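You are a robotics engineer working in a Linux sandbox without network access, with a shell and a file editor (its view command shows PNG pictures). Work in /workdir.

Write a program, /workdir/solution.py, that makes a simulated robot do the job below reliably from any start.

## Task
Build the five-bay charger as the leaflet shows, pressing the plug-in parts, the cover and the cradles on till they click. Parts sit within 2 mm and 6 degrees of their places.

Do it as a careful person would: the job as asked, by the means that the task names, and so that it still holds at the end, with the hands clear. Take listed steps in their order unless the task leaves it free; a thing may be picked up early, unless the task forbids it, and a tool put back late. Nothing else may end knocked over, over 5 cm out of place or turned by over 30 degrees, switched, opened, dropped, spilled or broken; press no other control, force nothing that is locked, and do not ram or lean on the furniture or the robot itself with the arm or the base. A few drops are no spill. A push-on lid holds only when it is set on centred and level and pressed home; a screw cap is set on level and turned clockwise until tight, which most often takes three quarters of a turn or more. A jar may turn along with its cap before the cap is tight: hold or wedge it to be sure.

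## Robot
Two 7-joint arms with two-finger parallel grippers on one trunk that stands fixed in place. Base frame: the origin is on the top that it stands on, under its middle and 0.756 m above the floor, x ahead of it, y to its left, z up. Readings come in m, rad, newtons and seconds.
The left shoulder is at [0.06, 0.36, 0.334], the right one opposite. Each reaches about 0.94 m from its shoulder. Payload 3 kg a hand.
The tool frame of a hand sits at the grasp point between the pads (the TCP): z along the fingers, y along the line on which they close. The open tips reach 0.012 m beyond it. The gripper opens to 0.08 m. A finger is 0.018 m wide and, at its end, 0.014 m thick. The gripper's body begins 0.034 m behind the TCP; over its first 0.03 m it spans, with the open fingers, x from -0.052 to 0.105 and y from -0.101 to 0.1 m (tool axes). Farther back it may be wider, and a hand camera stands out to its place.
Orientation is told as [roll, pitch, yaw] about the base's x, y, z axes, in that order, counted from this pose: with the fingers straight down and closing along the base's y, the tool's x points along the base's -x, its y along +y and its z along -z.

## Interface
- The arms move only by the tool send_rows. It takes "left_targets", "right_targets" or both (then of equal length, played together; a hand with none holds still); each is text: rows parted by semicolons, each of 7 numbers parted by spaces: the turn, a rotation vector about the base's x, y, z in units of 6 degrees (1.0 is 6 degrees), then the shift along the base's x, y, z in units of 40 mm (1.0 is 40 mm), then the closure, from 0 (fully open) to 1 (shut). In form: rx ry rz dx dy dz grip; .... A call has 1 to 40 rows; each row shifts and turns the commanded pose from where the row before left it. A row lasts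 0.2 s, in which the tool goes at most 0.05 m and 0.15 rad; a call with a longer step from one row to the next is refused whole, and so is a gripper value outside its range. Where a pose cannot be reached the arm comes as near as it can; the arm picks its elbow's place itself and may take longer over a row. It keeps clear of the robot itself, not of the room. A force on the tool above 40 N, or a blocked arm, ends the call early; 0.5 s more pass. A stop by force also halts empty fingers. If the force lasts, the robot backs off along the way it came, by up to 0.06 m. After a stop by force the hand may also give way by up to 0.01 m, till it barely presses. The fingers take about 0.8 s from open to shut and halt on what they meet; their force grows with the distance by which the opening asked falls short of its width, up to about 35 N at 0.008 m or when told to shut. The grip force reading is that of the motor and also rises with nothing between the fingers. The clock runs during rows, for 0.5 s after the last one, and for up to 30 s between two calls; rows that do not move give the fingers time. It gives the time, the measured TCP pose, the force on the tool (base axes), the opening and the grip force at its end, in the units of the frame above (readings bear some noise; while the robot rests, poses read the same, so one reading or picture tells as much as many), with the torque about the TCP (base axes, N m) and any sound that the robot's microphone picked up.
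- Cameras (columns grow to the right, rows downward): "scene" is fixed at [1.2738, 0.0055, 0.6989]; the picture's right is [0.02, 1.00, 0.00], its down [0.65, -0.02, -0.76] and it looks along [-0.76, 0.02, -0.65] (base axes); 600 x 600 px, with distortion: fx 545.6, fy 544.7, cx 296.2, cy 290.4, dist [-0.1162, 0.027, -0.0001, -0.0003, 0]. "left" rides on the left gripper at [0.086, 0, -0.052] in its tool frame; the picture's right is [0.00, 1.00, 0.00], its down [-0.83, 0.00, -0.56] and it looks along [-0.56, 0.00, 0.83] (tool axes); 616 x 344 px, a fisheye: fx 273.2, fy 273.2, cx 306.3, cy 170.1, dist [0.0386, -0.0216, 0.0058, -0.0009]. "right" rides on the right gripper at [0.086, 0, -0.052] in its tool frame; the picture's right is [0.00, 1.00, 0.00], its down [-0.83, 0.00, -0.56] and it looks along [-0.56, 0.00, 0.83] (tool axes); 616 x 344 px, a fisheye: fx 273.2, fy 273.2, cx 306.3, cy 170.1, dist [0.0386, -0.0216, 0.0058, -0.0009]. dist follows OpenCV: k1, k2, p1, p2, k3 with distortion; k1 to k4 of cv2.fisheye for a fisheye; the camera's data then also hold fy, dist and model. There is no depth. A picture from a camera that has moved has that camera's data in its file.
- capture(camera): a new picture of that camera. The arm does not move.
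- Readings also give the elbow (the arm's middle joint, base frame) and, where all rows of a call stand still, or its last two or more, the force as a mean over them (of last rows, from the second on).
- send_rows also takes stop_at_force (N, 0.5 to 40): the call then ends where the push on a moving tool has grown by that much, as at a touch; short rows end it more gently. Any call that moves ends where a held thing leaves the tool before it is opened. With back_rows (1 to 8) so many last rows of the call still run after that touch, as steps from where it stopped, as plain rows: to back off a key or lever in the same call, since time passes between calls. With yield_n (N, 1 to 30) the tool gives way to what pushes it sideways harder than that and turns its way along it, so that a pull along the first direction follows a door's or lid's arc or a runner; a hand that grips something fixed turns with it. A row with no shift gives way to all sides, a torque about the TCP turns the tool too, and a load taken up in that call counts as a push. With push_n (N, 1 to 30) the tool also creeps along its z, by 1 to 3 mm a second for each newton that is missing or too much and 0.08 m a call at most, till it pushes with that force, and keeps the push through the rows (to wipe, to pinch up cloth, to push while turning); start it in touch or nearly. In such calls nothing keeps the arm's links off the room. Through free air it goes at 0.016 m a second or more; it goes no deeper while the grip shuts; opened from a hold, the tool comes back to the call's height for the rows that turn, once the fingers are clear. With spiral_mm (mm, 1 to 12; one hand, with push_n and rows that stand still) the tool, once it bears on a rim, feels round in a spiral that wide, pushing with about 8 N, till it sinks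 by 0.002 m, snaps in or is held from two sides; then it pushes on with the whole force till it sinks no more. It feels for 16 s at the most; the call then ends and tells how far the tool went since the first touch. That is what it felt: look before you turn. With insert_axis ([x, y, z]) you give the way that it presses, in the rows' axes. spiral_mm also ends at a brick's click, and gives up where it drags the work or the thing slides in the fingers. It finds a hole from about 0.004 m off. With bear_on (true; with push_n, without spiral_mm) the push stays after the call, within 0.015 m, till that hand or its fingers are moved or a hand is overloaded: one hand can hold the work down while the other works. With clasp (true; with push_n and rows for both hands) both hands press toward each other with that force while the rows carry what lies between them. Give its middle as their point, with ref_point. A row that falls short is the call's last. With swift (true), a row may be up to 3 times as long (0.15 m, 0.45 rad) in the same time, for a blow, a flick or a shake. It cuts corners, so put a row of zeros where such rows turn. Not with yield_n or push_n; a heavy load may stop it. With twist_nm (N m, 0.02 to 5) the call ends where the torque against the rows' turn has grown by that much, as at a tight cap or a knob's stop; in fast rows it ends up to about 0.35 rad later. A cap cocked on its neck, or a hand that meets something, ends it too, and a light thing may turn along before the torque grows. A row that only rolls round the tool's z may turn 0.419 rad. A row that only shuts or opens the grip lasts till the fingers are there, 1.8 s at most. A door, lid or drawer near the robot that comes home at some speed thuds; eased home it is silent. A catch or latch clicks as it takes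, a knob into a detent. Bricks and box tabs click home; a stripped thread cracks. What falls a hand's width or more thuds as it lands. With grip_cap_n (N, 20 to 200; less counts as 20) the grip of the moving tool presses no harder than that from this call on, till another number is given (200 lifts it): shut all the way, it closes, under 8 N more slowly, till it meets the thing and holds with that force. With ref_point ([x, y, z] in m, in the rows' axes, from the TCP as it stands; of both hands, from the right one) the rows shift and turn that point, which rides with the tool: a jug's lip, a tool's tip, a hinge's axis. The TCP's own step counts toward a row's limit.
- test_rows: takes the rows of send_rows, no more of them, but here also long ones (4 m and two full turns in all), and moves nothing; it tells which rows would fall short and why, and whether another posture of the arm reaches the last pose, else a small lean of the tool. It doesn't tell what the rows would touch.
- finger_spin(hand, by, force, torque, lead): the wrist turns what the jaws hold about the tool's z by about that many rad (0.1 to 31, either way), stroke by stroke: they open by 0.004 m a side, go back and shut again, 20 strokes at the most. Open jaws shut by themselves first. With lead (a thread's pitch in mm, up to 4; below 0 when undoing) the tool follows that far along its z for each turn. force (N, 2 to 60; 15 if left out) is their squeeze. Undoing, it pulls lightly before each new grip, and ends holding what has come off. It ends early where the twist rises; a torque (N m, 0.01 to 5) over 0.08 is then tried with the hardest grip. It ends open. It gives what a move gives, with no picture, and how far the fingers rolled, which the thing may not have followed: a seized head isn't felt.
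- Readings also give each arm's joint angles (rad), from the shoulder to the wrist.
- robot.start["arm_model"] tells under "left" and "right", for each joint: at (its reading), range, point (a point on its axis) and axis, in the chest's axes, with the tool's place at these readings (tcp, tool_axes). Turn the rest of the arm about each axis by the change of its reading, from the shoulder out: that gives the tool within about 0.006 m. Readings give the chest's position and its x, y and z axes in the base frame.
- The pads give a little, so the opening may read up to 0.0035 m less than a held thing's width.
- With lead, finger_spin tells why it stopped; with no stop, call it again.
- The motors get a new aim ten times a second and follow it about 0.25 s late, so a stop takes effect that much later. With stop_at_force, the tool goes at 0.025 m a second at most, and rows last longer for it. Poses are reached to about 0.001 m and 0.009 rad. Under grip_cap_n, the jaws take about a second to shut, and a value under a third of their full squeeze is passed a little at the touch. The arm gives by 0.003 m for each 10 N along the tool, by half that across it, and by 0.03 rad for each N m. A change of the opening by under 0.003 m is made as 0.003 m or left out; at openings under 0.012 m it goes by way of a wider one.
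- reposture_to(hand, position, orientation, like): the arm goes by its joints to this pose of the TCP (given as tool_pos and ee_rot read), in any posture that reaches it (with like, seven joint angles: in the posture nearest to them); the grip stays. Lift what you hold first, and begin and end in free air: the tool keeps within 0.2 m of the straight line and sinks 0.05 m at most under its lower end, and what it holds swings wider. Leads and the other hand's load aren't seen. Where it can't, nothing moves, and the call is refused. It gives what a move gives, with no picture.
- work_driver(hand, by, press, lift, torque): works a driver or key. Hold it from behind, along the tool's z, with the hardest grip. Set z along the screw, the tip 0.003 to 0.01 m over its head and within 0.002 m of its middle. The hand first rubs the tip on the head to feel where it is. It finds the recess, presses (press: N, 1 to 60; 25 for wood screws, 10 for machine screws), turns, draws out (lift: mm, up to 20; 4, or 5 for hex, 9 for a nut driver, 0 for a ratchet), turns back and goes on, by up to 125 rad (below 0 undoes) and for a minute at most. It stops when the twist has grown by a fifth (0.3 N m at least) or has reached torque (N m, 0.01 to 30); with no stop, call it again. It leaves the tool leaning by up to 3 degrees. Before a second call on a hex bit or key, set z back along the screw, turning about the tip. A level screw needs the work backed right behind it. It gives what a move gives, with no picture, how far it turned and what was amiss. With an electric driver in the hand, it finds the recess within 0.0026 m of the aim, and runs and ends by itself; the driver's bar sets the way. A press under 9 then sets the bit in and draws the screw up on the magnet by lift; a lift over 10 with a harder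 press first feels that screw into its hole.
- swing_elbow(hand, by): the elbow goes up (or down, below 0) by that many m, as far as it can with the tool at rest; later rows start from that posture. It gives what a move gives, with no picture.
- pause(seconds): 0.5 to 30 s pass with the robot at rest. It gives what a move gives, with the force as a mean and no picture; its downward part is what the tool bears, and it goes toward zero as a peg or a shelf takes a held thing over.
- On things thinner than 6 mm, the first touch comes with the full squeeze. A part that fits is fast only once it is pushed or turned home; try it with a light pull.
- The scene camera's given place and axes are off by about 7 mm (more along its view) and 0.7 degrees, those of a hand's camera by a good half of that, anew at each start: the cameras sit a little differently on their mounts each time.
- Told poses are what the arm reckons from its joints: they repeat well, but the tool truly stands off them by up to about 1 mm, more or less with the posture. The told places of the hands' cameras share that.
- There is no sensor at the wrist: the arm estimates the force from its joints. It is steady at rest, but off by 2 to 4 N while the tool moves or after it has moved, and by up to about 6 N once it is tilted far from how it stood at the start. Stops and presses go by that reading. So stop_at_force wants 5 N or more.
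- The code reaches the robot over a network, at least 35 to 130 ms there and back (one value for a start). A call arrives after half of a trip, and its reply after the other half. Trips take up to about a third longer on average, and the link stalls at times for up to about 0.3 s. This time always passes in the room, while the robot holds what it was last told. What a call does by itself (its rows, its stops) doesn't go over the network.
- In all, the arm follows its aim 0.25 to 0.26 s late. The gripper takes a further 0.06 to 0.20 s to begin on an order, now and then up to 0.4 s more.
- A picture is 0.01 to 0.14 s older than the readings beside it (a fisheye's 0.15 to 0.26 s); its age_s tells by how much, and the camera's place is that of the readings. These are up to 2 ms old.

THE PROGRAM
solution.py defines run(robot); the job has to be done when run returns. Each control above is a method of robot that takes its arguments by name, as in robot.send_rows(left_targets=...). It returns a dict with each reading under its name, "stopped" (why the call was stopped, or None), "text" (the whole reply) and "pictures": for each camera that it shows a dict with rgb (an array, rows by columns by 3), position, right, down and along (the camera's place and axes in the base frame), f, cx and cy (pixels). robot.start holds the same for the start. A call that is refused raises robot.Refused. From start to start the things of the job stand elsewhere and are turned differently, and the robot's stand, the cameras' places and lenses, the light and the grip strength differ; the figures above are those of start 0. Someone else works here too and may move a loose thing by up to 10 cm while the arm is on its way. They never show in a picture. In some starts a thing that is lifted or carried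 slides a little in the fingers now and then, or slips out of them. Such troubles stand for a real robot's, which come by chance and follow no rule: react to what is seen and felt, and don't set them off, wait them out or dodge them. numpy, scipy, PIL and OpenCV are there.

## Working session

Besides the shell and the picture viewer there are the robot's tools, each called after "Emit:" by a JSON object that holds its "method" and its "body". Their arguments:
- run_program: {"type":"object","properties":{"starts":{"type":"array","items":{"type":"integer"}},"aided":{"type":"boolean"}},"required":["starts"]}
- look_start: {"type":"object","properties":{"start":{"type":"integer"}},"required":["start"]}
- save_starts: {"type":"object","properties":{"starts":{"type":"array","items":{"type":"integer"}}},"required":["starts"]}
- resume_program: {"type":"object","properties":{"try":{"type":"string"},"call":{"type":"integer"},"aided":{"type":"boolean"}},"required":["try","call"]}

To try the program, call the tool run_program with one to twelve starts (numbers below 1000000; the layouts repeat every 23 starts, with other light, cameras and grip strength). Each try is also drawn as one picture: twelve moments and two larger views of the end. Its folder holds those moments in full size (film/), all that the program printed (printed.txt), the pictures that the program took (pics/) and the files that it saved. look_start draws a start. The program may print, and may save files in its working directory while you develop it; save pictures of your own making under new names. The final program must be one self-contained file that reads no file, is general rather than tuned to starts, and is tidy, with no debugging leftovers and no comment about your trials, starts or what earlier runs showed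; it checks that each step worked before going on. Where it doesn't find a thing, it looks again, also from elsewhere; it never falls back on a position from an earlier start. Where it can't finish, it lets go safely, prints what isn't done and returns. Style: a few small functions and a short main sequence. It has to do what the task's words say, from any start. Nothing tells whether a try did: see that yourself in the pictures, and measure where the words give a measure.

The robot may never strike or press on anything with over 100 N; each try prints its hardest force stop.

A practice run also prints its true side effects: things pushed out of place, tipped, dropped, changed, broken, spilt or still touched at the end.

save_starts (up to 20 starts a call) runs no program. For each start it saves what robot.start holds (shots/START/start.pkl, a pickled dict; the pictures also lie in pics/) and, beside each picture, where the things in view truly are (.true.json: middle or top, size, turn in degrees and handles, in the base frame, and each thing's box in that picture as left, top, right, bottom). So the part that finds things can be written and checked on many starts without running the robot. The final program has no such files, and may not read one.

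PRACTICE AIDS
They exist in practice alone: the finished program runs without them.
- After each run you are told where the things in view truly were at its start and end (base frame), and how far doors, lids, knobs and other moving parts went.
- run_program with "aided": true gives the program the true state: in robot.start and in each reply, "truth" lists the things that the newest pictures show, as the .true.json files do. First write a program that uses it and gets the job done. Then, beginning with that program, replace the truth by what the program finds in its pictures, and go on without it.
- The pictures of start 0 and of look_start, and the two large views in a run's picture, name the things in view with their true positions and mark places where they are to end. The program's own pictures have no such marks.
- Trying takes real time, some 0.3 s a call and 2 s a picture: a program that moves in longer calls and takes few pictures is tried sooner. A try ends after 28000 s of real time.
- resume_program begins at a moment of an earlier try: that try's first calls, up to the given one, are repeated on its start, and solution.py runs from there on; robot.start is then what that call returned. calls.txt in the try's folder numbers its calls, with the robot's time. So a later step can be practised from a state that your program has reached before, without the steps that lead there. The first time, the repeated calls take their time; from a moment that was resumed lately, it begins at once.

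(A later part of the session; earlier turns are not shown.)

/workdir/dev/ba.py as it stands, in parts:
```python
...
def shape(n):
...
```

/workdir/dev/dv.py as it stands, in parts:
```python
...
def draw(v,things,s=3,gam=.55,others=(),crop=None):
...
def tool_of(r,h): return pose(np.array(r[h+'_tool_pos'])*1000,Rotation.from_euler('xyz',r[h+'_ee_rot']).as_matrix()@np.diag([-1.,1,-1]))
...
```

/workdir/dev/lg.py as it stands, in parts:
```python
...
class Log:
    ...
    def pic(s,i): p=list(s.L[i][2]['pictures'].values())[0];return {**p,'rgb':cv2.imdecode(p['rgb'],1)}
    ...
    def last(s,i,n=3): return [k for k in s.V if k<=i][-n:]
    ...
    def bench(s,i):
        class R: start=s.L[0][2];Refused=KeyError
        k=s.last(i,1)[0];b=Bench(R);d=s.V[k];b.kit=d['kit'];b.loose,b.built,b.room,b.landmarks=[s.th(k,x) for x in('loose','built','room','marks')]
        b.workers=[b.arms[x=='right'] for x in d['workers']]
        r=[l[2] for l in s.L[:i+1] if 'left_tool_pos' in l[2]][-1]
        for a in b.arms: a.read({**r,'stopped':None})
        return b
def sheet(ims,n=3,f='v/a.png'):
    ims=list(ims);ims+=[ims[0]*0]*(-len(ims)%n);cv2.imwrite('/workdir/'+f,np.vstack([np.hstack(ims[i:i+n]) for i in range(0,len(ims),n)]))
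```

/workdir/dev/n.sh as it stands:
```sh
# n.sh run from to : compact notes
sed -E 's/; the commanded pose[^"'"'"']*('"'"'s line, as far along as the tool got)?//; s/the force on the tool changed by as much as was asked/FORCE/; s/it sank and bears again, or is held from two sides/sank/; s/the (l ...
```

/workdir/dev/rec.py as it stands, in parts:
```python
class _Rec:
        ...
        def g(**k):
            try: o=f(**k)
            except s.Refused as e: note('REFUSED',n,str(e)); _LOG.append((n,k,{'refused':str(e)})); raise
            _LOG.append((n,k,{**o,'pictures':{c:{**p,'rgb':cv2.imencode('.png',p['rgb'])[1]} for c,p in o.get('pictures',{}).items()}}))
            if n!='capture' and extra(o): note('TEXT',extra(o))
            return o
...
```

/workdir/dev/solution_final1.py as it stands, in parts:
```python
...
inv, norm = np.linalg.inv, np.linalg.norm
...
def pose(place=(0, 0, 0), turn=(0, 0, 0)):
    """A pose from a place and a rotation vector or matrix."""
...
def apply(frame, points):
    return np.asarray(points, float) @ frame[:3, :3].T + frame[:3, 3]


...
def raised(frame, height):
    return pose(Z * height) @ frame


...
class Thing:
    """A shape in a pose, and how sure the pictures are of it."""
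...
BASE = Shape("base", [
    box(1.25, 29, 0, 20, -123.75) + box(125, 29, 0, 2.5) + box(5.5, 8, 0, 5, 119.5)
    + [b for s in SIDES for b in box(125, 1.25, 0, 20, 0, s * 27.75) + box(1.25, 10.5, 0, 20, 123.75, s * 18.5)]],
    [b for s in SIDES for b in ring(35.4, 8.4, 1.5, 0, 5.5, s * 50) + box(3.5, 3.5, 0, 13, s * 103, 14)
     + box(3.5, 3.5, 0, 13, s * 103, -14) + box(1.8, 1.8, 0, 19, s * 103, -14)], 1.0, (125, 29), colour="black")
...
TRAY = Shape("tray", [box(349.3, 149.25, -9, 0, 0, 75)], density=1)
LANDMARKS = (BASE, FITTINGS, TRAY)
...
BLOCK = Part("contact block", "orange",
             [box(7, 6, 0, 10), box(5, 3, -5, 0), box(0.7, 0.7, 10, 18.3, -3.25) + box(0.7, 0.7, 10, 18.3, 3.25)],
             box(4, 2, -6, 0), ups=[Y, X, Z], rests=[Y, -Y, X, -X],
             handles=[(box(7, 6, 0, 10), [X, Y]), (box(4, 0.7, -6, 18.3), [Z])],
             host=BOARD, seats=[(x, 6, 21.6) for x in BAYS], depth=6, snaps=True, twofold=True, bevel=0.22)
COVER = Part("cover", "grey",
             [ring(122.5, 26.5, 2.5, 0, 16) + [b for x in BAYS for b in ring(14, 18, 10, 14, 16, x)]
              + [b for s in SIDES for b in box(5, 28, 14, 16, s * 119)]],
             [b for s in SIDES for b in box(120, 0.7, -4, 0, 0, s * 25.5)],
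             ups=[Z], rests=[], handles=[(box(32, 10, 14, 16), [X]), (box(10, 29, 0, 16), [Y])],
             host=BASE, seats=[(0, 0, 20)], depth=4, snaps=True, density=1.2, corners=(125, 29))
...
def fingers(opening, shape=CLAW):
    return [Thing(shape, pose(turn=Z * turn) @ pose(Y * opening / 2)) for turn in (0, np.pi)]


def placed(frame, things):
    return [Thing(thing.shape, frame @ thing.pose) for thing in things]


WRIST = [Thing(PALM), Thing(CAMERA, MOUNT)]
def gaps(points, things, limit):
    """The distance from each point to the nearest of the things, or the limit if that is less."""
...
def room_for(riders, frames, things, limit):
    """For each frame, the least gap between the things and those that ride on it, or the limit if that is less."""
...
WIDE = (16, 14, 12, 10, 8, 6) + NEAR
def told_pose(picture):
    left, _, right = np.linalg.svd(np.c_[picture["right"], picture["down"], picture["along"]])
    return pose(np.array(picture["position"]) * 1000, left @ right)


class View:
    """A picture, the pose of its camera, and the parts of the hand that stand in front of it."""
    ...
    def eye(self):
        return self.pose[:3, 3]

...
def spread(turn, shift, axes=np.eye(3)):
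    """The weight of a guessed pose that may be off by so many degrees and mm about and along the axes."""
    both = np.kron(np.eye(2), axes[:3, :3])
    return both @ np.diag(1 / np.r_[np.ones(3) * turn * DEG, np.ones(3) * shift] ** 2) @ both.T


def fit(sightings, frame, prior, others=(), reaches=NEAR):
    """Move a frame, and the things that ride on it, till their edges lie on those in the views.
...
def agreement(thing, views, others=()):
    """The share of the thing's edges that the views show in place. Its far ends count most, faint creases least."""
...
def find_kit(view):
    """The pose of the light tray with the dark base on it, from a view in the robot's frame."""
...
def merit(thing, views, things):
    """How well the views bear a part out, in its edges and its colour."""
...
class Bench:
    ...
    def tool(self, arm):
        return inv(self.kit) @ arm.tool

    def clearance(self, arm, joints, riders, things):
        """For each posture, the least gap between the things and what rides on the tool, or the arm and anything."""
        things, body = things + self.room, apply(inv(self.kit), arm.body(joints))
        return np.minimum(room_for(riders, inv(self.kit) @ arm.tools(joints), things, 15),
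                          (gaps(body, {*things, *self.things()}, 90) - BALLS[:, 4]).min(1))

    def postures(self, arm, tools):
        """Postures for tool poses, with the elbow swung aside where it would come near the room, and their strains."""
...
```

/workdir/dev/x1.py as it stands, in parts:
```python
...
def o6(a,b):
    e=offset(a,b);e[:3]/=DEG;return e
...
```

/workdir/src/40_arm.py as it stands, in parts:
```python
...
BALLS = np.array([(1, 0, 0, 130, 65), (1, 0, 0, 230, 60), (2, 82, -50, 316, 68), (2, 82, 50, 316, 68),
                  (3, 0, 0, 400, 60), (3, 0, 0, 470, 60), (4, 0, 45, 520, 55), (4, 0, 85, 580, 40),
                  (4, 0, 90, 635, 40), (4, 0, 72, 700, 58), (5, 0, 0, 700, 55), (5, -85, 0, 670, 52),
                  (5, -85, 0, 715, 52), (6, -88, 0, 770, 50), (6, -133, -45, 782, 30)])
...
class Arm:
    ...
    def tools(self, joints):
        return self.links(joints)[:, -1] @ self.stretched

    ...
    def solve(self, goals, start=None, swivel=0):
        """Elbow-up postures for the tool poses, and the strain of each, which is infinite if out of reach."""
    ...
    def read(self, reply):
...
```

Emit:
{"method": "run_program", "body": {"starts": [4617,4640,4663,4709]}}

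```text
start 4617: the program ran to its end; ended at 1984 s after 1241 calls; force stops 0; side effects: none; picture: runs/045_start4617/film.png
truly, at the start (base frame, m): power inlet middle [0.467, -0.267, 0.013], turned 29.0 degrees; ballast bar middle [0.464, -0.024, 0.011], turned -146.0 degrees; ballast bar middle [0.845, 0.108, 0.011], turned -86.0 degrees; charger circuit board middle [0.649, -0.049, 0.018], turned 14.0 degrees; contact block middle [0.826, -0.164, 0.012], turned -139.0 degrees; contact block middle [0.889, 0.02, 0.012], turned 55.0 degrees; contact block middle [1.021, 0.029, 0.003], turned -13.0 degrees; contact block middle [0.838, -0.027, 0.012], turned -166.0 degrees; contact block middle [0.807, -0.058, 0.012], turned -30.0 degrees; controller module middle [0.964, 0.084, 0.013], turned 130.0 degrees; charger cover middle [0.629, 0.033, 0.019], turned 14.0 degrees; charger cradle middle [0.503, -0.205, 0.02], turned 14.0 degrees; charger cradle middle [0.434, -0.194, 0.02], turned -111.0 degrees; charger cradle middle [0.371, -0.238, 0.02], turned 14.0 degrees; charger cradle middle [0.764, -0.202, 0.018], turned 142.0 degrees; charger cradle middle [0.328, -0.088, 0.02], turned -114.0 degrees
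truly, at the end (base frame, m): power inlet middle [0.792, -0.108, 0.018], turned 14.0 degrees; contact block middle [0.629, -0.144, 0.034], turned -166.0 degrees; contact block middle [0.584, -0.155, 0.034], turned -166.0 degrees; charger cover middle [0.675, -0.138, 0.031], turned 14.0 degrees; charger cradle middle [0.631, -0.149, 0.051], turned 14.0 degrees; charger cradle middle [0.72, -0.127, 0.051], turned 14.0 degrees; charger cradle middle [0.675, -0.138, 0.051], turned 14.0 degrees; charger cradle middle [0.765, -0.115, 0.051], turned 14.0 degrees; charger cradle middle [0.586, -0.16, 0.051], turned 14.0 degrees
Setback: the contact block no longer lies where it was.
The charger is built.

start 4640: the program ran to its end; ended at 4524 s after 2753 calls; force stops 0; side effects: none; picture: runs/045_start4640/film.png
truly, at the start (base frame, m): power inlet middle [0.467, -0.267, 0.013], turned 29.0 degrees; ballast bar middle [0.464, -0.024, 0.011], turned -146.0 degrees; ballast bar middle [0.845, 0.108, 0.011], turned -86.0 degrees; charger circuit board middle [0.649, -0.049, 0.018], turned 14.0 degrees; contact block middle [0.826, -0.164, 0.012], turned -139.0 degrees; contact block middle [0.889, 0.02, 0.012], turned 55.0 degrees; contact block middle [1.021, 0.029, 0.003], turned -13.0 degrees; contact block middle [0.838, -0.027, 0.012], turned -166.0 degrees; contact block middle [0.807, -0.058, 0.012], turned -30.0 degrees; controller module middle [0.964, 0.084, 0.013], turned 130.0 degrees; charger cover middle [0.629, 0.033, 0.02], turned 14.0 degrees; charger cradle middle [0.503, -0.205, 0.02], turned 14.0 degrees; charger cradle middle [0.434, -0.194, 0.02], turned -111.0 degrees; charger cradle middle [0.371, -0.238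, 0.02], turned 14.0 degrees; charger cradle middle [0.764, -0.202, 0.018], turned 142.0 degrees; charger cradle middle [0.328, -0.088, 0.02], turned -114.0 degrees
truly, at the end (base frame, m): power inlet middle [0.79, -0.113, 0.018], turned 13.0 degrees; charger circuit board middle [0.673, -0.141, 0.023], turned 13.0 degrees; contact block middle [0.761, -0.114, 0.034], turned 13.0 degrees; contact block middle [0.671, -0.135, 0.034], turned 13.0 degrees; contact block middle [0.916, -0.179, 0.003], turned -41.0 degrees; contact block middle [0.582, -0.156, 0.034], turned -167.0 degrees; contact block middle [0.716, -0.124, 0.034], turned -166.0 degrees; controller module middle [0.653, -0.156, 0.029], turned 13.0 degrees; charger cover middle [0.813, -0.228, 0.015], turned 20.0 degrees; charger cradle middle [0.504, -0.205, 0.02], turned 14.0 degrees; charger cradle middle [0.435, -0.194, 0.02], turned -111.0 degrees; charger cradle middle [0.372, -0.238, 0.02], turned 14.0 degrees; charger cradle middle [0.741, -0.218, 0.016], turned -175.0 degrees; charger cradle middle [0.33, -0.087, 0.02], turned -115.0 degrees
Setback: the power inlet does not go into its seat.
Setback: the contact block slipped out of the fingers.
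Setback: there is no clear way for the right arm.
Setback: no loose contact block is to be seen.
Setback: no loose contact block is to be seen.
Setback: no loose contact block is to be seen.
Setback: no loose contact block is to be seen.
Setback: no loose contact block is to be seen.
Setback: no loose contact block is to be seen.
Setback: no loose contact block is to be seen.
Setback: no loose contact block is to be seen.
Stopped, as a contact block could not be built in. Not built in: 1 contact block, 1 cover, 5 cradle.

start 4663: the program ran to its end; ended at 3645 s after 2044 calls; force stops 1, the hardest at 40 N; side effects: ch cover is still touched; ch cover does not stay where it was left; picture: runs/045_start4663/film.png
truly, at the start (base frame, m): power inlet middle [0.467, -0.267, 0.015], turned 29.0 degrees; ballast bar middle [0.464, -0.024, 0.013], turned -146.0 degrees; ballast bar middle [0.845, 0.108, 0.013], turned -86.0 degrees; charger circuit board middle [0.649, -0.049, 0.02], turned 14.0 degrees; contact block middle [0.826, -0.165, 0.014], turned -139.0 degrees; contact block middle [0.889, 0.02, 0.014], turned 55.0 degrees; contact block middle [1.021, 0.028, 0.005], turned -13.0 degrees; contact block middle [0.838, -0.027, 0.014], turned -166.0 degrees; contact block middle [0.807, -0.058, 0.014], turned -30.0 degrees; controller module middle [0.964, 0.084, 0.015], turned 130.0 degrees; charger cover middle [0.629, 0.032, 0.022], turned 14.0 degrees; charger cradle middle [0.503, -0.205, 0.022], turned 14.0 degrees; charger cradle middle [0.434, -0.195, 0.022], turned -111.0 degrees; charger cradle middle [0.371, -0.238, 0.022], turned 14.0 degrees; charger cradle middle [0.764, -0.203, 0.02], turned 142.0 degrees; charger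 cradle middle [0.328, -0.088, 0.022], turned -114.0 degrees
truly, at the end (base frame, m): power inlet middle [0.786, -0.117, 0.02], turned 14.0 degrees; charger circuit board middle [0.668, -0.145, 0.026], turned 14.0 degrees; contact block middle [0.756, -0.118, 0.037], turned -166.0 degrees; contact block middle [0.667, -0.139, 0.037], turned 13.0 degrees; contact block middle [0.622, -0.15, 0.037], turned 14.0 degrees; contact block middle [0.577, -0.161, 0.037], turned -167.0 degrees; contact block middle [0.711, -0.129, 0.037], turned -166.0 degrees; controller module middle [0.649, -0.161, 0.031], turned -166.0 degrees; charger cover middle [0.447, -0.252, 0.648], turned 23.0 degrees; charger cradle middle [0.501, -0.207, 0.022], turned 13.0 degrees; charger cradle middle [0.432, -0.196, 0.022], turned -111.0 degrees; charger cradle middle [0.369, -0.239, 0.022], turned 13.0 degrees; charger cradle middle [0.74, -0.221, 0.018], turned -170.0 degrees; charger cradle middle [0.327, -0.089, 0.022], turned -115.0 degrees
Setback: the cover slipped out of the fingers.
Setback: the cover slipped out of the fingers.
Setback: no loose cover is to be seen.
Setback: no loose cover is to be seen.
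Setback: the fingers missed the cover.
Setback: no loose cover is to be seen.
Setback: the fingers missed the cover.
Setback: no loose cover is to be seen.
Setback: the fingers missed the cover.
Stopped, as a cover could not be built in. Not built in: 1 cover, 5 cradle.

start 4709: the program ran to its end; ended at 1618 s after 947 calls; force stops 1, the hardest at 40 N; side effects: none; picture: runs/045_start4709/film.png
truly, at the start (base frame, m): power inlet middle [0.467, -0.267, 0.009], turned 29.0 degrees; ballast bar middle [0.464, -0.024, 0.007], turned -146.0 degrees; ballast bar middle [0.845, 0.108, 0.007], turned -86.0 degrees; charger circuit board middle [0.649, -0.049, 0.014], turned 14.0 degrees; contact block middle [0.826, -0.165, 0.008], turned -139.0 degrees; contact block middle [0.889, 0.02, 0.008], turned 55.0 degrees; contact block middle [1.021, 0.028, -0.001], turned -13.0 degrees; contact block middle [0.838, -0.027, 0.008], turned -166.0 degrees; contact block middle [0.807, -0.058, 0.008], turned -30.0 degrees; controller module middle [0.964, 0.084, 0.009], turned 130.0 degrees; charger cover middle [0.629, 0.032, 0.015], turned 14.0 degrees; charger cradle middle [0.503, -0.205, 0.016], turned 14.0 degrees; charger cradle middle [0.434, -0.195, 0.016], turned -111.0 degrees; charger cradle middle [0.371, -0.238, 0.016], turned 14.0 degrees; charger cradle middle [0.764, -0.203, 0.014], turned 142.0 degrees; charger cradle middle [0.328, -0.088, 0.016], turned -114.0 degrees
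truly, at the end (base frame, m): power inlet middle [0.79, -0.112, 0.014], turned 13.0 degrees; charger circuit board middle [0.673, -0.139, 0.019], turned 13.0 degrees; contact block middle [0.901, -0.145, 0.008], turned -146.0 degrees; contact block middle [0.894, 0.015, 0.008], turned 54.0 degrees; contact block middle [1.021, 0.028, -0.001], turned -13.0 degrees; contact block middle [0.842, -0.03, 0.008], turned -166.0 degrees; contact block middle [0.811, -0.062, 0.008], turned -31.0 degrees; controller module middle [0.97, 0.079, 0.009], turned 129.0 degrees; charger cover middle [0.629, 0.039, 0.015], turned 18.0 degrees; charger cradle middle [0.505, -0.205, 0.016], turned 13.0 degrees; charger cradle middle [0.436, -0.193, 0.016], turned -111.0 degrees; charger cradle middle [0.372, -0.236, 0.016], turned 13.0 degrees; charger cradle middle [0.741, -0.215, 0.012], turned -170.0 degrees; charger cradle middle [0.331, -0.086, 0.016], turned -115.0 degrees
Setback: neither hand can get at the base.
Setback: there is no clear way for the left arm.
Setback: there is no clear way for the left arm.
Setback: there is no clear way for the left arm.
Setback: there is no clear way for the left arm.
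Setback: there is no clear way for the left arm.
Setback: there is no clear way for the left arm.
Setback: there is no clear way for the left arm.
Setback: there is no clear way for the left arm.
Setback: there is no clear way for the left arm.
Stopped, as a controller module could not be built in. Not built in: 1 controller module, 5 contact block, 1 cover, 5 cradle.
Setback: there is no clear way for the left arm.
```

```bash
cd /workdir; bash dev/n.sh 045_start4709 0 420 190 | cut -c1-190 | grep -v "load\|line\|last look" | head -90
```

```text
[18] cal right .75 [-0 -0 0 -1.97 1.94 -.65] [0 0 -.01 12.34 .1 -11.62]
[35] cal left .69 [0 -0 .01 -1.86 2.56 .62] [0 0 0 -.28 .35 .57]
[78] slid [.55 -1.75 .01 144.87 35.11 4.67] 57.4 [24.9 6.6 -.1]
[79] slid [.61 -.86 -1.65 .67 -1.49 4.67] 57.6 [21.9 6.3 1.5]
[80] slid [.6 -.56 -1.19 1.07 -.59 4.67] 57.6 [-6.7 -1.7 12.4]
[100] cal right .88 [0 -0 0 -1.89 1.91 -.72] [0 0 -0 18.36 23.25 -5.14]
[115] cal left .68 [-.01 -.01 .01 -1.67 2.24 .72] [0 0 .02 -.26 .4 3.95]
[149] tray [0 0 176.18 -28.97 175.05 1.25]
[149] TROUBLE neither hand can get at the base
[168] cal right .65 [.01 -.01 0 -1.73 2.44 -.38] [0 0 .02 20.13 25.52 -2.96]
[183] cal left .74 [-0 0 -0 -1.99 1.44 .26] [0 0 .02 -6.6 -.22 7.28]
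[219] tray [0 0 178.12 -30.4 178.76 .1]
[228] TEXT ["stop 5: FORCE"]
[230] slid [0 0 178.08 61.15 190.27 4.93] .0 [.2 0 .7]
[231] slid [.04 -.17 178.08 93.65 10.37 5.73] .0 [1.1 1.1 1.3]
[232] slid [0 0 178.08 91.35 19.97 -.87] .0 [.7 .1 1.6]
[233] TEXT ['stop 1: the force on the tool passed its limit at 40 N (the readings are from after the stop']
[256] cal right .41 [-0 -0 0 -1.81 1.66 -.52] [0 0 -0 14.07 .65 -11.24]
[270] cal left .65 [0 -0 .01 -1.85 2.54 .41] [0 0 0 -1 -.76 .44]
[323] tray [0 0 -3.3 .46 4.95 -.29]
[336] inspect power inlet [-84.93 -97.87 2.04] 16 ([-85 , -98.2, 1.9], .69
[336] plan 16.76 right 14.0 [0 0 -5.] twist 0 tilt [10, 10, 10] [-283.62 173.72 11.] [0 -1 .]
[346] gripped 14.0 13.8 [.52 .2 -.47] [.6 -.3 .6]
[355] set [-.19 -.23 -.3 -.02 .08 -.23] [.3 -.1 .8]
[366] inspect power inlet [-279.97 180.11 10.81] 16 ([-280.4, 179.9, 11.1], .65
[366] plan 17.98 right 14.0 [0 0 -5.] twist 0 tilt [0, 0, 0] [-283.62 173.72 11.] [0 1 .]
[374] gripped 14.0 13.8 [-.02 .33 .13] [.1 .6 1.]
[383] set [.38 .02 .32 .48 -.14 -.29] [.6 1.7 1.7]
[396] inspect power inlet [-279.27 179.62 10.68] 16 ([-279.5, 180 , 11.], .66
[396] plan 12.23 right 14.0 [0 0 -11.] twist 0 tilt [50, 40, 30] [-279.55 180.26 1.05] [0 .17 .98]
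[403] gripped 14.0 13.0 [.56 .03 -.02] [.6 -2.4 1.1]
[414] set [-.05 .06 -.22 .17 -.3 1.29] [-.5 -.9 4.2]
```

View /workdir/runs/045_start4709/film.png

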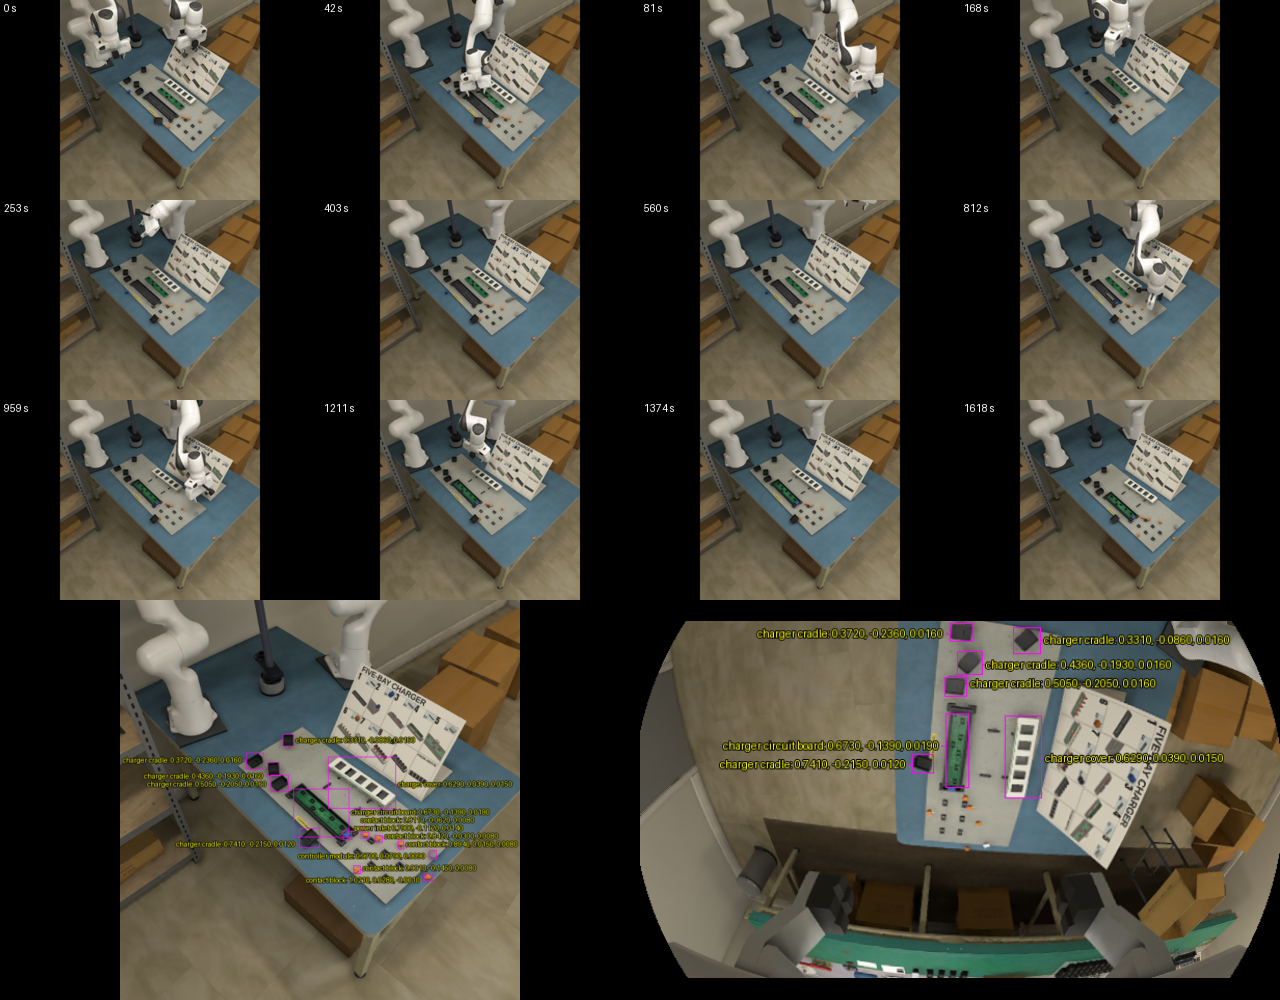

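```bash
cd /workdir && export OMP_NUM_THREADS=1 OPENBLAS_NUM_THREADS=1; bash dev/n.sh 045_start4709 560 1000 170 | grep -v "load\|line\|last look" | head -24; cat > dev/k1.py <<'E'
exec(open('/workdir/dev/lg.py').read())
L=Log('045_start4709')
ims=[]
for i,l in enumerate(L.L):
    if l[0]=='capture' and 'scene' in str(l[1]):
        p=L.pic(i);v=View(p,told_pose(p));s,k=find_kit(v);o=[]
        k2=k@pose(TRAY.middle*(1,1,0))@pose(turn=Z*np.pi)@pose(-TRAY.middle*(1,1,0));k2,_=fit([(v, Thing(shape, k2)) for shape in LANDMARKS], k2, spread((1, 1, 3), 12), reaches=WIDE)
        for kk in (k,k2):
            print(i,o6(I,kk),[round(agreement(Thing(x,kk),[v]),2) for x in LANDMARKS],round(merit(Thing(BASE,kk),[v],[]),2))
        ims.append(draw(v,[Thing(x,k) for x in LANDMARKS],1))
sheet(ims[:2],2)
E
python3 dev/k1.py
```

```text
[566] down [-.08 -.02 .16 -.35 -.45 .15] [0 .5 3.] 
[568] push [-.05 -.13 .22 .65 .05 .05] [-.4 1.3 2.4]
[578] SEATED board [.12 -0 .14 .26 .05 .18] .64
[587] inspect module [340.86 142.53 6.97] 16 ([342.2, 142.7, 6.1], .55
[587] plan 6.77 right 22.0 [1.5 0 -11.] twist 0 tilt [37, 30, 30] [-23 -11 21.6] [0 0 1.]
[588] TROUBLE there is no clear way for the left arm
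[594] inspect module [342.17 142.72 6.13] 16 ([341.7, 142.7, 6.], .56
[594] plan 8.31 right 22.0 [1.5 0 -10.] twist 0 tilt [33, 30, 30] [-23 -11 21.6] [0 0 1.]
[594] TROUBLE there is no clear way for the left arm
[601] inspect module [341.66 142.74 6.04] 16 ([342.1, 142.9, 6.], .56
[601] plan 7.95 right 22.0 [1.5 0 -10.] twist 0 tilt [36, 30, 30] [-23 -11 21.6] [0 0 1.]
[601] TROUBLE there is no clear way for the left arm
[679] inspect module [341.01 142.57 6.94] 16 ([341.5, 142.5, 6.9], .56
[679] plan 9.75 right 22.0 [1.5 0 -8.] twist 0 tilt [40, 40, 40] [-23 -11 21.6] [0 0 1.]
[680] TROUBLE there is no clear way for the left arm
[686] inspect module [341.46 142.46 6.88] 16 ([341.5, 142.6, 6.], .58
[686] plan 9.06 right 22.0 [1.5 0 -10.] twist 0 tilt [32, 30, 30] [-23 -11 21.6] [0 0 1.]
[686] TROUBLE there is no clear way for the left arm
[693] inspect module [341.5 142.61 5.99] 16 ([341.2, 142.4, 5.7], .57
[693] plan 10.03 right 22.0 [0 0 -11.] twist 0 tilt [27, 30, 30] [-23 -11 21.6] [0 0 1.]
[693] TROUBLE there is no clear way for the left arm
[699] inspect module [341.24 142.38 5.74] 16 ([342.2, 142.8, 6.2], .56
[699] plan 7.79 right 22.0 [1.5 0 -10.] twist 0 tilt [37, 30, 30] [-23 -11 21.6] [0 0 1.]
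[699] TROUBLE there is no clear way for the left arm
5 [  -0.08    0.69   14.18  659.59 -140.06   13.48] [np.float64(0.69), np.float64(0.86), np.float64(0.73)] 0.69
5 [  -0.93   -1.36 -165.68  620.79    7.27   11.74] [np.float64(0.42), np.float64(0.27), np.float64(0.89)] 0.18
87 [  -1.09   -0.68 -169.15  480.77  -24.5     7.39] [np.float64(0.45), np.float64(0.29), np.float64(0.89)] 0.2
87 [  -0.27    0.96   10.79  511.92 -174.06   10.45] [np.float64(0.44), np.float64(0.82), np.float64(0.66)] 0.44
155 [  -1.29   -0.75 -169.08  479.78  -24.29    6.06] [np.float64(0.45), np.float64(0.29), np.float64(0.88)] 0.2
155 [  -0.3     0.99   10.8   511.64 -173.9    10.09] [np.float64(0.44), np.float64(0.82), np.float64(0.66)] 0.44
242 [   0.07    0.75   10.92  513.31 -171.5    13.06] [np.float64(0.68), np.float64(0.84), np.float64(0.64)] 0.68
242 [  -1.07   -0.7  -168.97  480.09  -21.33    8.52] [np.float64(0.38), np.float64(0.31), np.float64(0.91)] 0.15
794 [   0.09    0.78   10.94  512.82 -171.14   12.18] [np.float64(0.71), np.float64(0.83), np.float64(0.66)] 0.71
794 [  -0.97   -0.59 -169.04  480.82  -21.19    9.37] [np.float64(0.39), np.float64(0.26), np.float64(0.92)] 0.16
883 [   0.08    0.6    13.66  662.13 -140.25   14.61] [np.float64(0.76), np.float64(0.87), np.float64(0.7)] 0.76
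883 [  -0.98   -1.   -166.21  623.81    8.57   11.48] [np.float64(0.43), np.float64(0.26), np.float64(0.92)] 0.18
```

View /workdir/v/a.png

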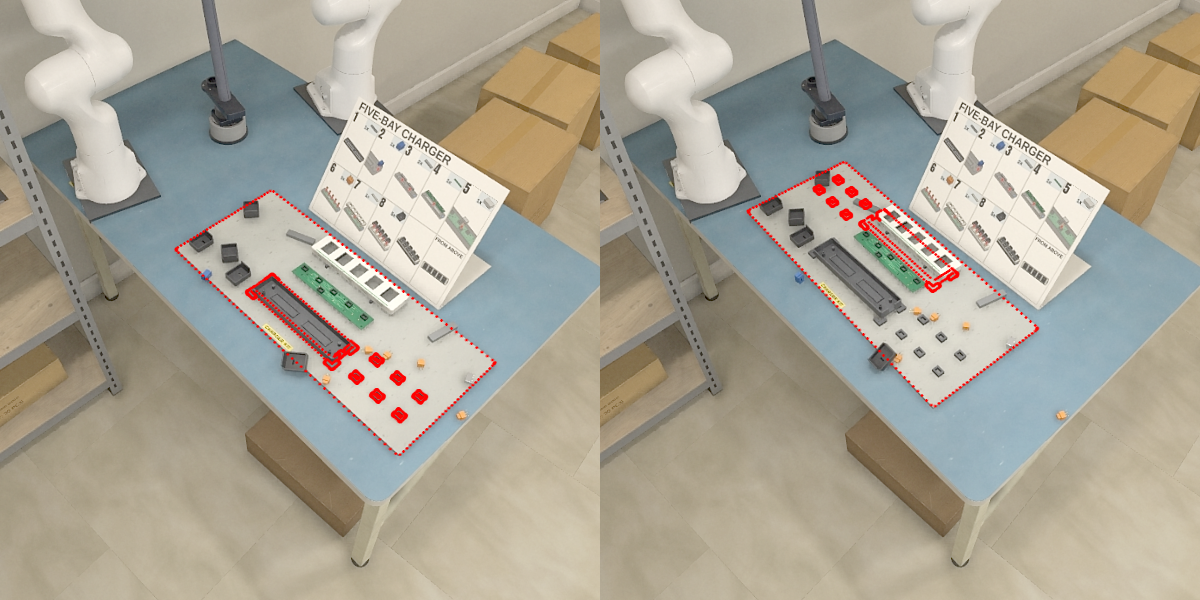

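```bash
cd /workdir && export OMP_NUM_THREADS=1 OPENBLAS_NUM_THREADS=1; bash dev/n.sh 045_start4640 700 1000 200 | grep -v "load\|line\|last look" | grep -A12 stroke; cat > dev/r1.py <<'E'
exec(open('/workdir/dev/lg.py').read())
def dbg(self,arm,joints):
    ends, riders = np.array([arm.joints, joints]), WRIST + fingers(arm.opening) + arm.load
    things = self.things() + [thing for other in self.arms if other is not arm for thing in placed(self.tool(other), WRIST + fingers(other.opening))]
    print('ends',ends,self.clearance(arm, ends, riders, things),(inv(self.kit)@arm.tools(ends))[:,:3,3],o6(I,self.room[0].pose))
    lifted = [[arm.solve(raised(arm.tools(end[None])[0], lift)[None], end)[0][0] for end in ends] for lift in (40, 90, 160, 260)]
    detours = [np.mean(lifted[2], 0) + np.eye(7)[0] * swerve for swerve in (0.25, -0.25)] + [arm.parked]
    for way in [[]] + lifted + [[lifted[2][0], detour, lifted[2][1]] for detour in detours]:
        segs=[np.linspace(a, b, int(abs(b - a) @ (30, 30, 20, 20, 10, 10, 8)) + 2) for a, b in zip([arm.joints] + way, way + [joints])]
        out=[]
        for path in segs:
            room = self.clearance(arm, path, riders, things);q=path[room.argmin()][None]
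            body=apply(inv(self.kit),arm.body(q))
            w=min([(float(room_for(riders,inv(self.kit)@arm.tools(q),[t],15)[0]),'hand',t.shape.name) for t in things+self.room]+[(float(g.min()),'ball%d'%g.argmin(),t.shape.name) for t in things+self.room for g in [gaps(body,[t],90)-BALLS[:,4]]])
            out.append('%.1f %s %s @%.2f'%(*w,room.argmin()/len(path)) if w[0]<15 else 'ok')
        print(out)
if __name__=='__main__':
    L=Log('045_start4709')
    for i in (587,601):
        b=L.bench(i);dbg(b,b.arms[0],b.arms[0].parked)
E
python3 dev/r1.py
```

```text
[819] stroke (-7.4, 'right', [.77, 0 , -.64], [-164.55, -196.11, .] (-5.2, 'left', [.77, 0 , -.64], [-160., ., .] (-3.6, 'right', [.64, 0 , -.77], [-164.55, -196.11, .]
[829] gripped 58.0 58.0 [-.01 -1.46 -.09] [-.9 1.1 .7]
[837] dipped [-.02 .08 -.14 -.73 .08 -.39] [-.4 .8 .2] 
[838] raked [.06 .45 .01 -165.88 -193.24 -.29] [-.8 .1 -.1]
[839] TROUBLE there is no clear way for the right arm
[841] TEXT ["stop 34: FORCE"]
[856] inspect block [530.45 109.61 -3.02] 130
[911] inspect block [530.45 109.61 -3.02] 130
ends [[ 0.47  0.9  -0.13  1.48 -0.27  0.46 -2.32]
 [ 0.   -0.3   0.    1.5   0.    1.94  0.  ]] [15. 15.] [[302.97 208.39  81.86]
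 [ 34.47 533.84 666.33]] [   8.29   85.07  147.47 -293.12 -310.84   -8.11]
["-32.3 hand space off the table's corner @0.34"]
['ok', "-32.0 hand space off the table's corner @0.34", 'ok']
['ok', "-36.1 hand space off the table's corner @0.35", 'ok']
['ok', "-22.1 ball11 space off the table's corner @0.69", "3.9 ball11 space off the table's corner @0.00"]
['ok', "-56.0 ball11 space off the table's corner @0.71", "-31.0 ball11 space off the table's corner @0.00"]
['ok', "4.8 hand space off the table's corner @0.19", "0.0 ball11 space off the table's corner @0.80", "3.9 ball11 space off the table's corner @0.00"]
['ok', "-68.0 hand space off the table's corner @0.69", "-66.7 ball11 space off the table's corner @0.00", "3.9 ball11 space off the table's corner @0.00"]
['ok', "-11.9 hand space off the table's corner @0.09", "3.9 ball11 space off the table's corner @0.98", "3.9 ball11 space off the table's corner @0.00"]
ends [[ 0.52  0.93 -0.18  1.46 -0.19  0.44 -2.36]
 [ 0.   -0.3   0.    1.5   0.    1.94  0.  ]] [15. 15.] [[301.79 205.36  68.26]
 [ 34.34 533.68 666.17]] [   8.29   85.07  147.47 -293.12 -310.84   -8.11]
["-33.3 hand space off the table's corner @0.35"]
['ok', "-32.8 hand space off the table's corner @0.35", 'ok']
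['ok', "-36.4 hand space off the table's corner @0.36", 'ok']
['ok', "-22.0 ball11 space off the table's corner @0.69", "4.0 ball11 space off the table's corner @0.00"]
['ok', "-56.7 ball11 space off the table's corner @0.71", "-30.9 ball11 space off the table's corner @0.00"]
['ok', "7.6 hand space off the table's corner @0.18", "-0.0 ball11 space off the table's corner @0.81", "4.0 ball11 space off the table's corner @0.00"]
['ok', "-67.5 ball11 space off the table's corner @0.98", "-67.5 ball11 space off the table's corner @0.00", "4.0 ball11 space off the table's corner @0.00"]
['ok', "-11.7 hand space off the table's corner @0.10", "4.0 ball11 space off the table's corner @0.98", "4.0 ball11 space off the table's corner @0.00"]
```

```bash
cd /workdir && export OMP_NUM_THREADS=1 OPENBLAS_NUM_THREADS=1; cat > dev/r2.py <<'E'
__name__='x';exec(open('/workdir/dev/r1.py').read())
L=Log('045_start4640');b=L.bench(839);arm=b.arms[1]
cv=[t for t in b.loose if t.shape is COVER][0];b.loose=[t for t in b.loose if t.shape not in (COVER,BLOCK)]
T=inv(b.kit)@tool_of(L.L[829][2],'right');arm.load=[Thing(COVER,inv(T)@cv.pose)]
home=T;j=arm.solve((b.kit@raised(home,19))[None],b.postures(arm,home[None])[0][0])[0][0]
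dbg(b,arm,j)
for i in range(828,846): print(i,L.L[i][0],str(L.L[i][1])[:100],L.L[i][2].get('right_tool_pos'))
E
python3 dev/r2.py; bash dev/n.sh 045_start4663 700 1500 200 | grep -v "line" | grep -A60 "cover" | grep -v "block" | tail -n +1 | cut -c1-170 | tail -50
```

```text
ends [[-0.24  0.6   0.33  2.12 -0.26 -0.07 -3.27]
 [ 0.98  0.41 -0.05  2.48 -2.19  0.7  -0.25]] [15.   14.62] [[ 174.93 -124.72  108.48]
 [-105.45  175.87   34.77]] [ 60.09   2.24   2.94 103.05 255.69 -12.61]
['-109.9 hand table @0.49']
['ok', '-65.3 hand tray @0.49', '14.6 hand leaflet @0.88']
["-3.4 ball2 space off the table's corner @0.95", "-3.4 ball2 space off the table's corner @0.00", '14.6 hand leaflet @0.94']
["-23.6 ball2 space off the table's corner @0.97", "-23.6 ball2 space off the table's corner @0.00", '14.6 hand leaflet @0.97']
["-23.5 ball2 space off the table's corner @0.69", "-3.7 ball2 space off the table's corner @0.00", '14.6 hand leaflet @0.98']
["-23.6 ball2 space off the table's corner @0.97", "-23.6 ball2 space off the table's corner @0.00", 'ok', '14.6 hand leaflet @0.97']
["-23.6 ball2 space off the table's corner @0.97", "-23.6 ball2 space off the table's corner @0.00", 'ok', '14.6 hand leaflet @0.97']
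["-23.6 ball2 space off the table's corner @0.97", "-23.6 ball2 space off the table's corner @0.00", 'ok', '14.6 hand leaflet @0.97']
828 send_rows {'right_targets': '0.00137 -0.00081 -0.00551 0.00046 -0.00160 -0.09155 0.17500;0.00137 -0.00081 -0.0 [0.3841, -0.0193, 0.0229]
829 send_rows {'right_targets': '0.00000 0.00000 0.00000 0.00000 0.00000 0.00000 1.00000'} [0.3843, -0.0198, 0.023]
830 send_rows {'right_targets': '0.00000 0.00000 0.00000 0.00000 0.00000 0.12500 1.00000;0.00000 0.00000 0.00000 0 [0.3842, -0.0202, 0.053]
831 reposture_to {'hand': 'right', 'position': [0.3843248961429742, -0.020821284390801737, 0.14243797964789381], 'ori [0.384, -0.0213, 0.1419]
832 reposture_to {'hand': 'right', 'position': [0.4959347596646106, 0.00975203883854084, 0.15404957733570734], 'orien [0.4963, 0.0094, 0.1535]
833 reposture_to {'hand': 'right', 'position': [0.611977026682656, 0.022192281818517443, 0.16659949458368783], 'orien [0.6121, 0.0221, 0.1663]
834 reposture_to {'hand': 'right', 'position': [0.7306043062780514, 0.006396183939584375, 0.18350266405167873], 'orie [0.7304, 0.0064, 0.1834]
835 reposture_to {'hand': 'right', 'position': [0.8423312518897764, -0.045248154524455346, 0.20679214460611592], 'ori [0.8425, -0.0456, 0.2066]
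836 reposture_to {'hand': 'right', 'position': [0.8423312518897764, -0.04524815452445512, 0.11679214460611638], 'orie [0.8428, -0.0453, 0.1173]
837 send_rows {'right_targets': '-0.00218 0.00541 -0.00056 -0.00130 0.00014 -0.09863 1.00000;-0.00218 0.00541 -0.0 [0.8416, -0.0453, 0.0814]
838 send_rows {'right_targets': '0.00013 -0.00033 0.00059 -0.07918 -0.13874 0.00025 1.00000;0.00013 -0.00033 0.000 [0.7131, -0.2647, 0.0815]
839 send_rows {'right_targets': '0.00000 0.00000 0.00000 0.00000 0.00000 0.14583 1.00000;0.00000 0.00000 0.00000 0 [0.7132, -0.2652, 0.1159]
840 send_rows {'right_targets': '0.00000 0.00000 0.00000 0.00000 0.00000 0.10000 1.00000;0.00000 0.00000 0.00000 0 [0.7132, -0.2655, 0.1365]
841 send_rows {'right_targets': '0.00000 0.00000 0.00000 0.00000 0.00000 -0.08095 1.00000;0.00000 0.00000 0.00000  [0.714, -0.2652, 0.0366]
842 send_rows {'right_targets': '0.00000 0.00000 0.00000 0.00000 0.00000 0.00000 0.22500'} [0.713, -0.2652, 0.0369]
843 send_rows {'right_targets': '0.00000 0.00000 0.00000 0.00011 -0.00028 0.17500 0.22500;0.00000 0.00000 0.00000  [0.7135, -0.2655, 0.0718]
844 reposture_to {'hand': 'right', 'position': [0.7478850493189094, -0.2610787667966347, 0.20579137827375008], 'orien [0.7476, -0.2611, 0.2055]
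845 reposture_to {'hand': 'right', 'position': [0.7150722475017453, -0.23923811125896874, 0.3700925479867185], 'orien [0.7149, -0.2393, 0.3694]
[822] gripped 24.3 23.0 [-.16 .27 -.89] [.1 1 3.2]
[833] load [-.06 .01 .06 .12 .26 .16] .54 23.0 
[835] load [-.01 0 .02 -.07 .27 -.11] .61 23.0 
[836] set [.36 -.02 -.14 -.19 0 .54] [1.7 1.3 3.2]
[847] plan 13.49 right 14.0 [3 0 -14.] twist 0 tilt [30, 60, 50] [180 -15.52 8.95] [0 .17 .98]
[853] last look [.01 -.13 -.11 -.51 .08 .29] .69 .69 123
[855] gripped 14.0 12.9 [-.11 .42 -.01] [-.3 .8 2.8]
[861] load [-0 -.01 0 .13 -.06 .18] .57 12.9 
[863] load [-0 0 .01 .07 -.02 .1] .58 12.9 
[864] set [-.08 -.13 -.27 .12 -.28 .45] [.6 1.9 .7]
[877] plan 4.74 right 12.0 [0 0 -11.] twist 0 tilt [10, 10, 10] [-46 6 21.6] [0 0 1.]
[885] last look [.05 .09 -.06 .13 -.08 .11] .48 .72 110
[887] gripped 12.0 10.9 [-.62 -.21 -.57] [.4 1.6 2.3]
[895] load [-.02 -0 -0 .21 -.02 .27] .53 10.9 
[897] load [-.04 .01 .01 .03 -.04 .02] .49 10.9 
[899] load [-.01 0 -.01 .02 .07 .01] .5 10.9 
[901] load [.03 0 -.02 -.02 .13 -.04] .52 10.9 
[903] load [-.03 0 -.01 0 -.11 -.01] .53 10.9 
[904] TEXT ["stop 12: FORCE"]
[904] down [-.07 .13 .26 .44 .79 4.18] [1.1 .3 2.1] 
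[905] TEXT ['went: [-.0031, -.0009, -.0036]', 'heard: snap', 'stop 12: sank']
[906] spiral [.09 -.14 .52 -2.56 -.31 .38] [2.3 1.5 .4]
[908] push [.01 -.33 .6 -2.56 -.51 .38] [1 .2 22.1] True [-.23 -.1 -1.]
[927] SEATED board [.83 .04 .17 -.71 -.02 .3] .66
[927] board end -92.71 -.24
[935] slid [-.25 .88 -4.37 -170.9 -43.71 2.51] 57.7 [-20.5 -5.2 -1.4]
[936] slid [-.27 1.17 -3.11 1.7 -2.51 2.11] 58.1 [-17.7 -5.4 .9]
[937] slid [-.2 .37 -3.17 .5 -3.41 1.41] 58.1 [4.7 3.6 .]
[957] cal right .39 [0 -.01 -0 .03 .98 -2.66] [0 0 0 -13.04 -2.28 -10.67]
[978] cal left .39 [0 -0 0 8.37 3.61 -4.04] [0 0 -0 -.64 -1.03 -.4]
[1017] tray [0 0 -.39 -2.25 -3.54 .56]
[1023] inspect cover [2.05 176.11 14.69] 16 ([1.3, 175.7, 13.9], .62
[1023] plan 4.58 right 58.0 [0 0 -8.] twist 0 tilt [1, 0, 0] [0 0 20.] [0 0 1.]
[1031] last look [.1 -.08 .09 -.06 .21 -.16] .62 .62 203
[1033] gripped 58.0 57.3 [.17 .01 .34] [3 -1.8 2.6]
[1034] TEXT ['stop 6: the held thing left the tool']
[1034] TROUBLE the cover slipped out of the fingers
[1044] inspect cover [1.13 176.19 .] 130 ([2 , 175.7, 14.3], .57
[1088] inspect cover [1.91 175.98 14.1] 16 ([1.2, 175.5, 13.5], .68
[1088] plan 5.31 right 58.0 [0 0 -9.] twist 0 tilt [10, 10, 10] [0 0 20.] [0 0 1.]
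[1096] last look [-.09 -.1 .17 .52 .12 .31] .61 .68 170
[1098] gripped 58.0 57.3 [-.09 .31 .44] [2.3 .5 2.3]
[1101] TEXT ['stopped (right hand: the held thing left the tool']
[1101] TROUBLE the cover slipped out of the fingers
[1111] inspect cover [2.25 1.94 .] 130
[1154] inspect cover [2.25 1.94 .] 130
[1301] TROUBLE no loose cover is to be seen
[1307] inspect cover [2.25 1.94 .] 130
[1350] inspect cover [2.25 1.94 .] 130
[1496] TROUBLE no loose cover is to be seen
```

```bash
cd /workdir && export OMP_NUM_THREADS=1 OPENBLAS_NUM_THREADS=1; bash dev/n.sh 045_start4663 1497 2100 200 | grep -v "line" | cut -c1-150 | tail -28; cat > dev/r3.py <<'E'
exec(open('/workdir/dev/lg.py').read())
L=Log('045_start4663')
for i in range(1098,1104): print(i,L.L[i][0],L.L[i][2].get('right_tool_pos'),L.L[i][2].get('heard'))
ks=L.last(1111,3)[::2]+L.last(2044,2)
ims=[L.pic(k)['rgb'][...,::-1] for k in ks]
f=cv2.imread(L.dir+'/film.png');print(ks)
im=np.vstack([np.hstack(ims[:2]),cv2.resize(f[200:],(1232,770))]);cv2.imwrite('/workdir/v/a.png',im)
E
python3 dev/r3.py
```

```text
[1502] inspect cover [2.25 1.94 .] 130
[1545] inspect cover [6.14 44.28 16.84] 16 ([6.1, 47.7, 22.1], .43
[1545] plan 9.26 right 58.0 [-12 0 -7.] twist 0 tilt [2, 0, 0] [0 0 20.] [0 0 1.]
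[1553] last look [-.19 .06 .25 -.32 .08 .24] .27 .43 198
[1555] TEXT ['stop 1: the force on the tool passed its limit at 40 N (the readings are from after the stop']
[1555] gripped 58.0 41.7 [1.04 2 5.34] [1.3 -.6 .3]
[1555] TROUBLE the fingers missed the cover
[1565] inspect cover [6.08 47.75 22.11] 16
[1571] inspect cover [6.08 47.75 22.11] 130
[1721] TROUBLE no loose cover is to be seen
[1727] inspect cover [6.08 47.75 22.11] 130 ([56.9, 49.3, 21.5], .43
[1770] inspect cover [10.68 44.82 19.28] 16 ([10.7, 49.6, 21.8], .45
[1770] plan 7.73 right 58.0 [9 0 -10.] twist 0 tilt [10, 10, 10] [0 0 20.] [0 0 1.]
[1780] last look [-.1 .08 .09 .05 -.36 .43] .29 .45 227
[1782] gripped 58.0 32.0 [-3.32 -6.37 11.59] [3.6 -13 21.8]
[1782] TROUBLE the fingers missed the cover
[1834] inspect cover [10.69 49.6 21.83] 130
[1981] TROUBLE no loose cover is to be seen
[1987] inspect cover [10.69 49.6 21.83] 130 ([16.7, 48.4, 21.2], .4
[2030] inspect cover [16.61 42.95 19.82] 16 ([16.5, 48.5, 21.8], .43
[2030] plan 6.96 right 58.0 [-3 0 -10.] twist 0 tilt [20, 20, 20] [0 0 20.] [0 0 1.]
[2038] last look [-.24 .25 .06 .4 .56 -.09] .36 .43 155
[2040] gripped 58.0 .0 [.21 .45 .81] [1.6 -3.7 3.5]
[2040] TROUBLE the fingers missed the cover
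[2044] time 4132.01 1504.06
1098 send_rows [0.6314, 0.0282, 0.0342] None
1099 send_rows [0.6312, 0.0288, 0.0644] None
1100 reposture_to [0.6321, 0.0285, 0.1049] None
1101 reposture_to [0.6707, -0.1407, 0.1057] None
1102 reposture_to [0.4376, -0.2223, 0.6701] None
1103 reposture_to [0.4373, -0.2227, 0.6692] None
[1107, 1111, 2030, 2038]
```

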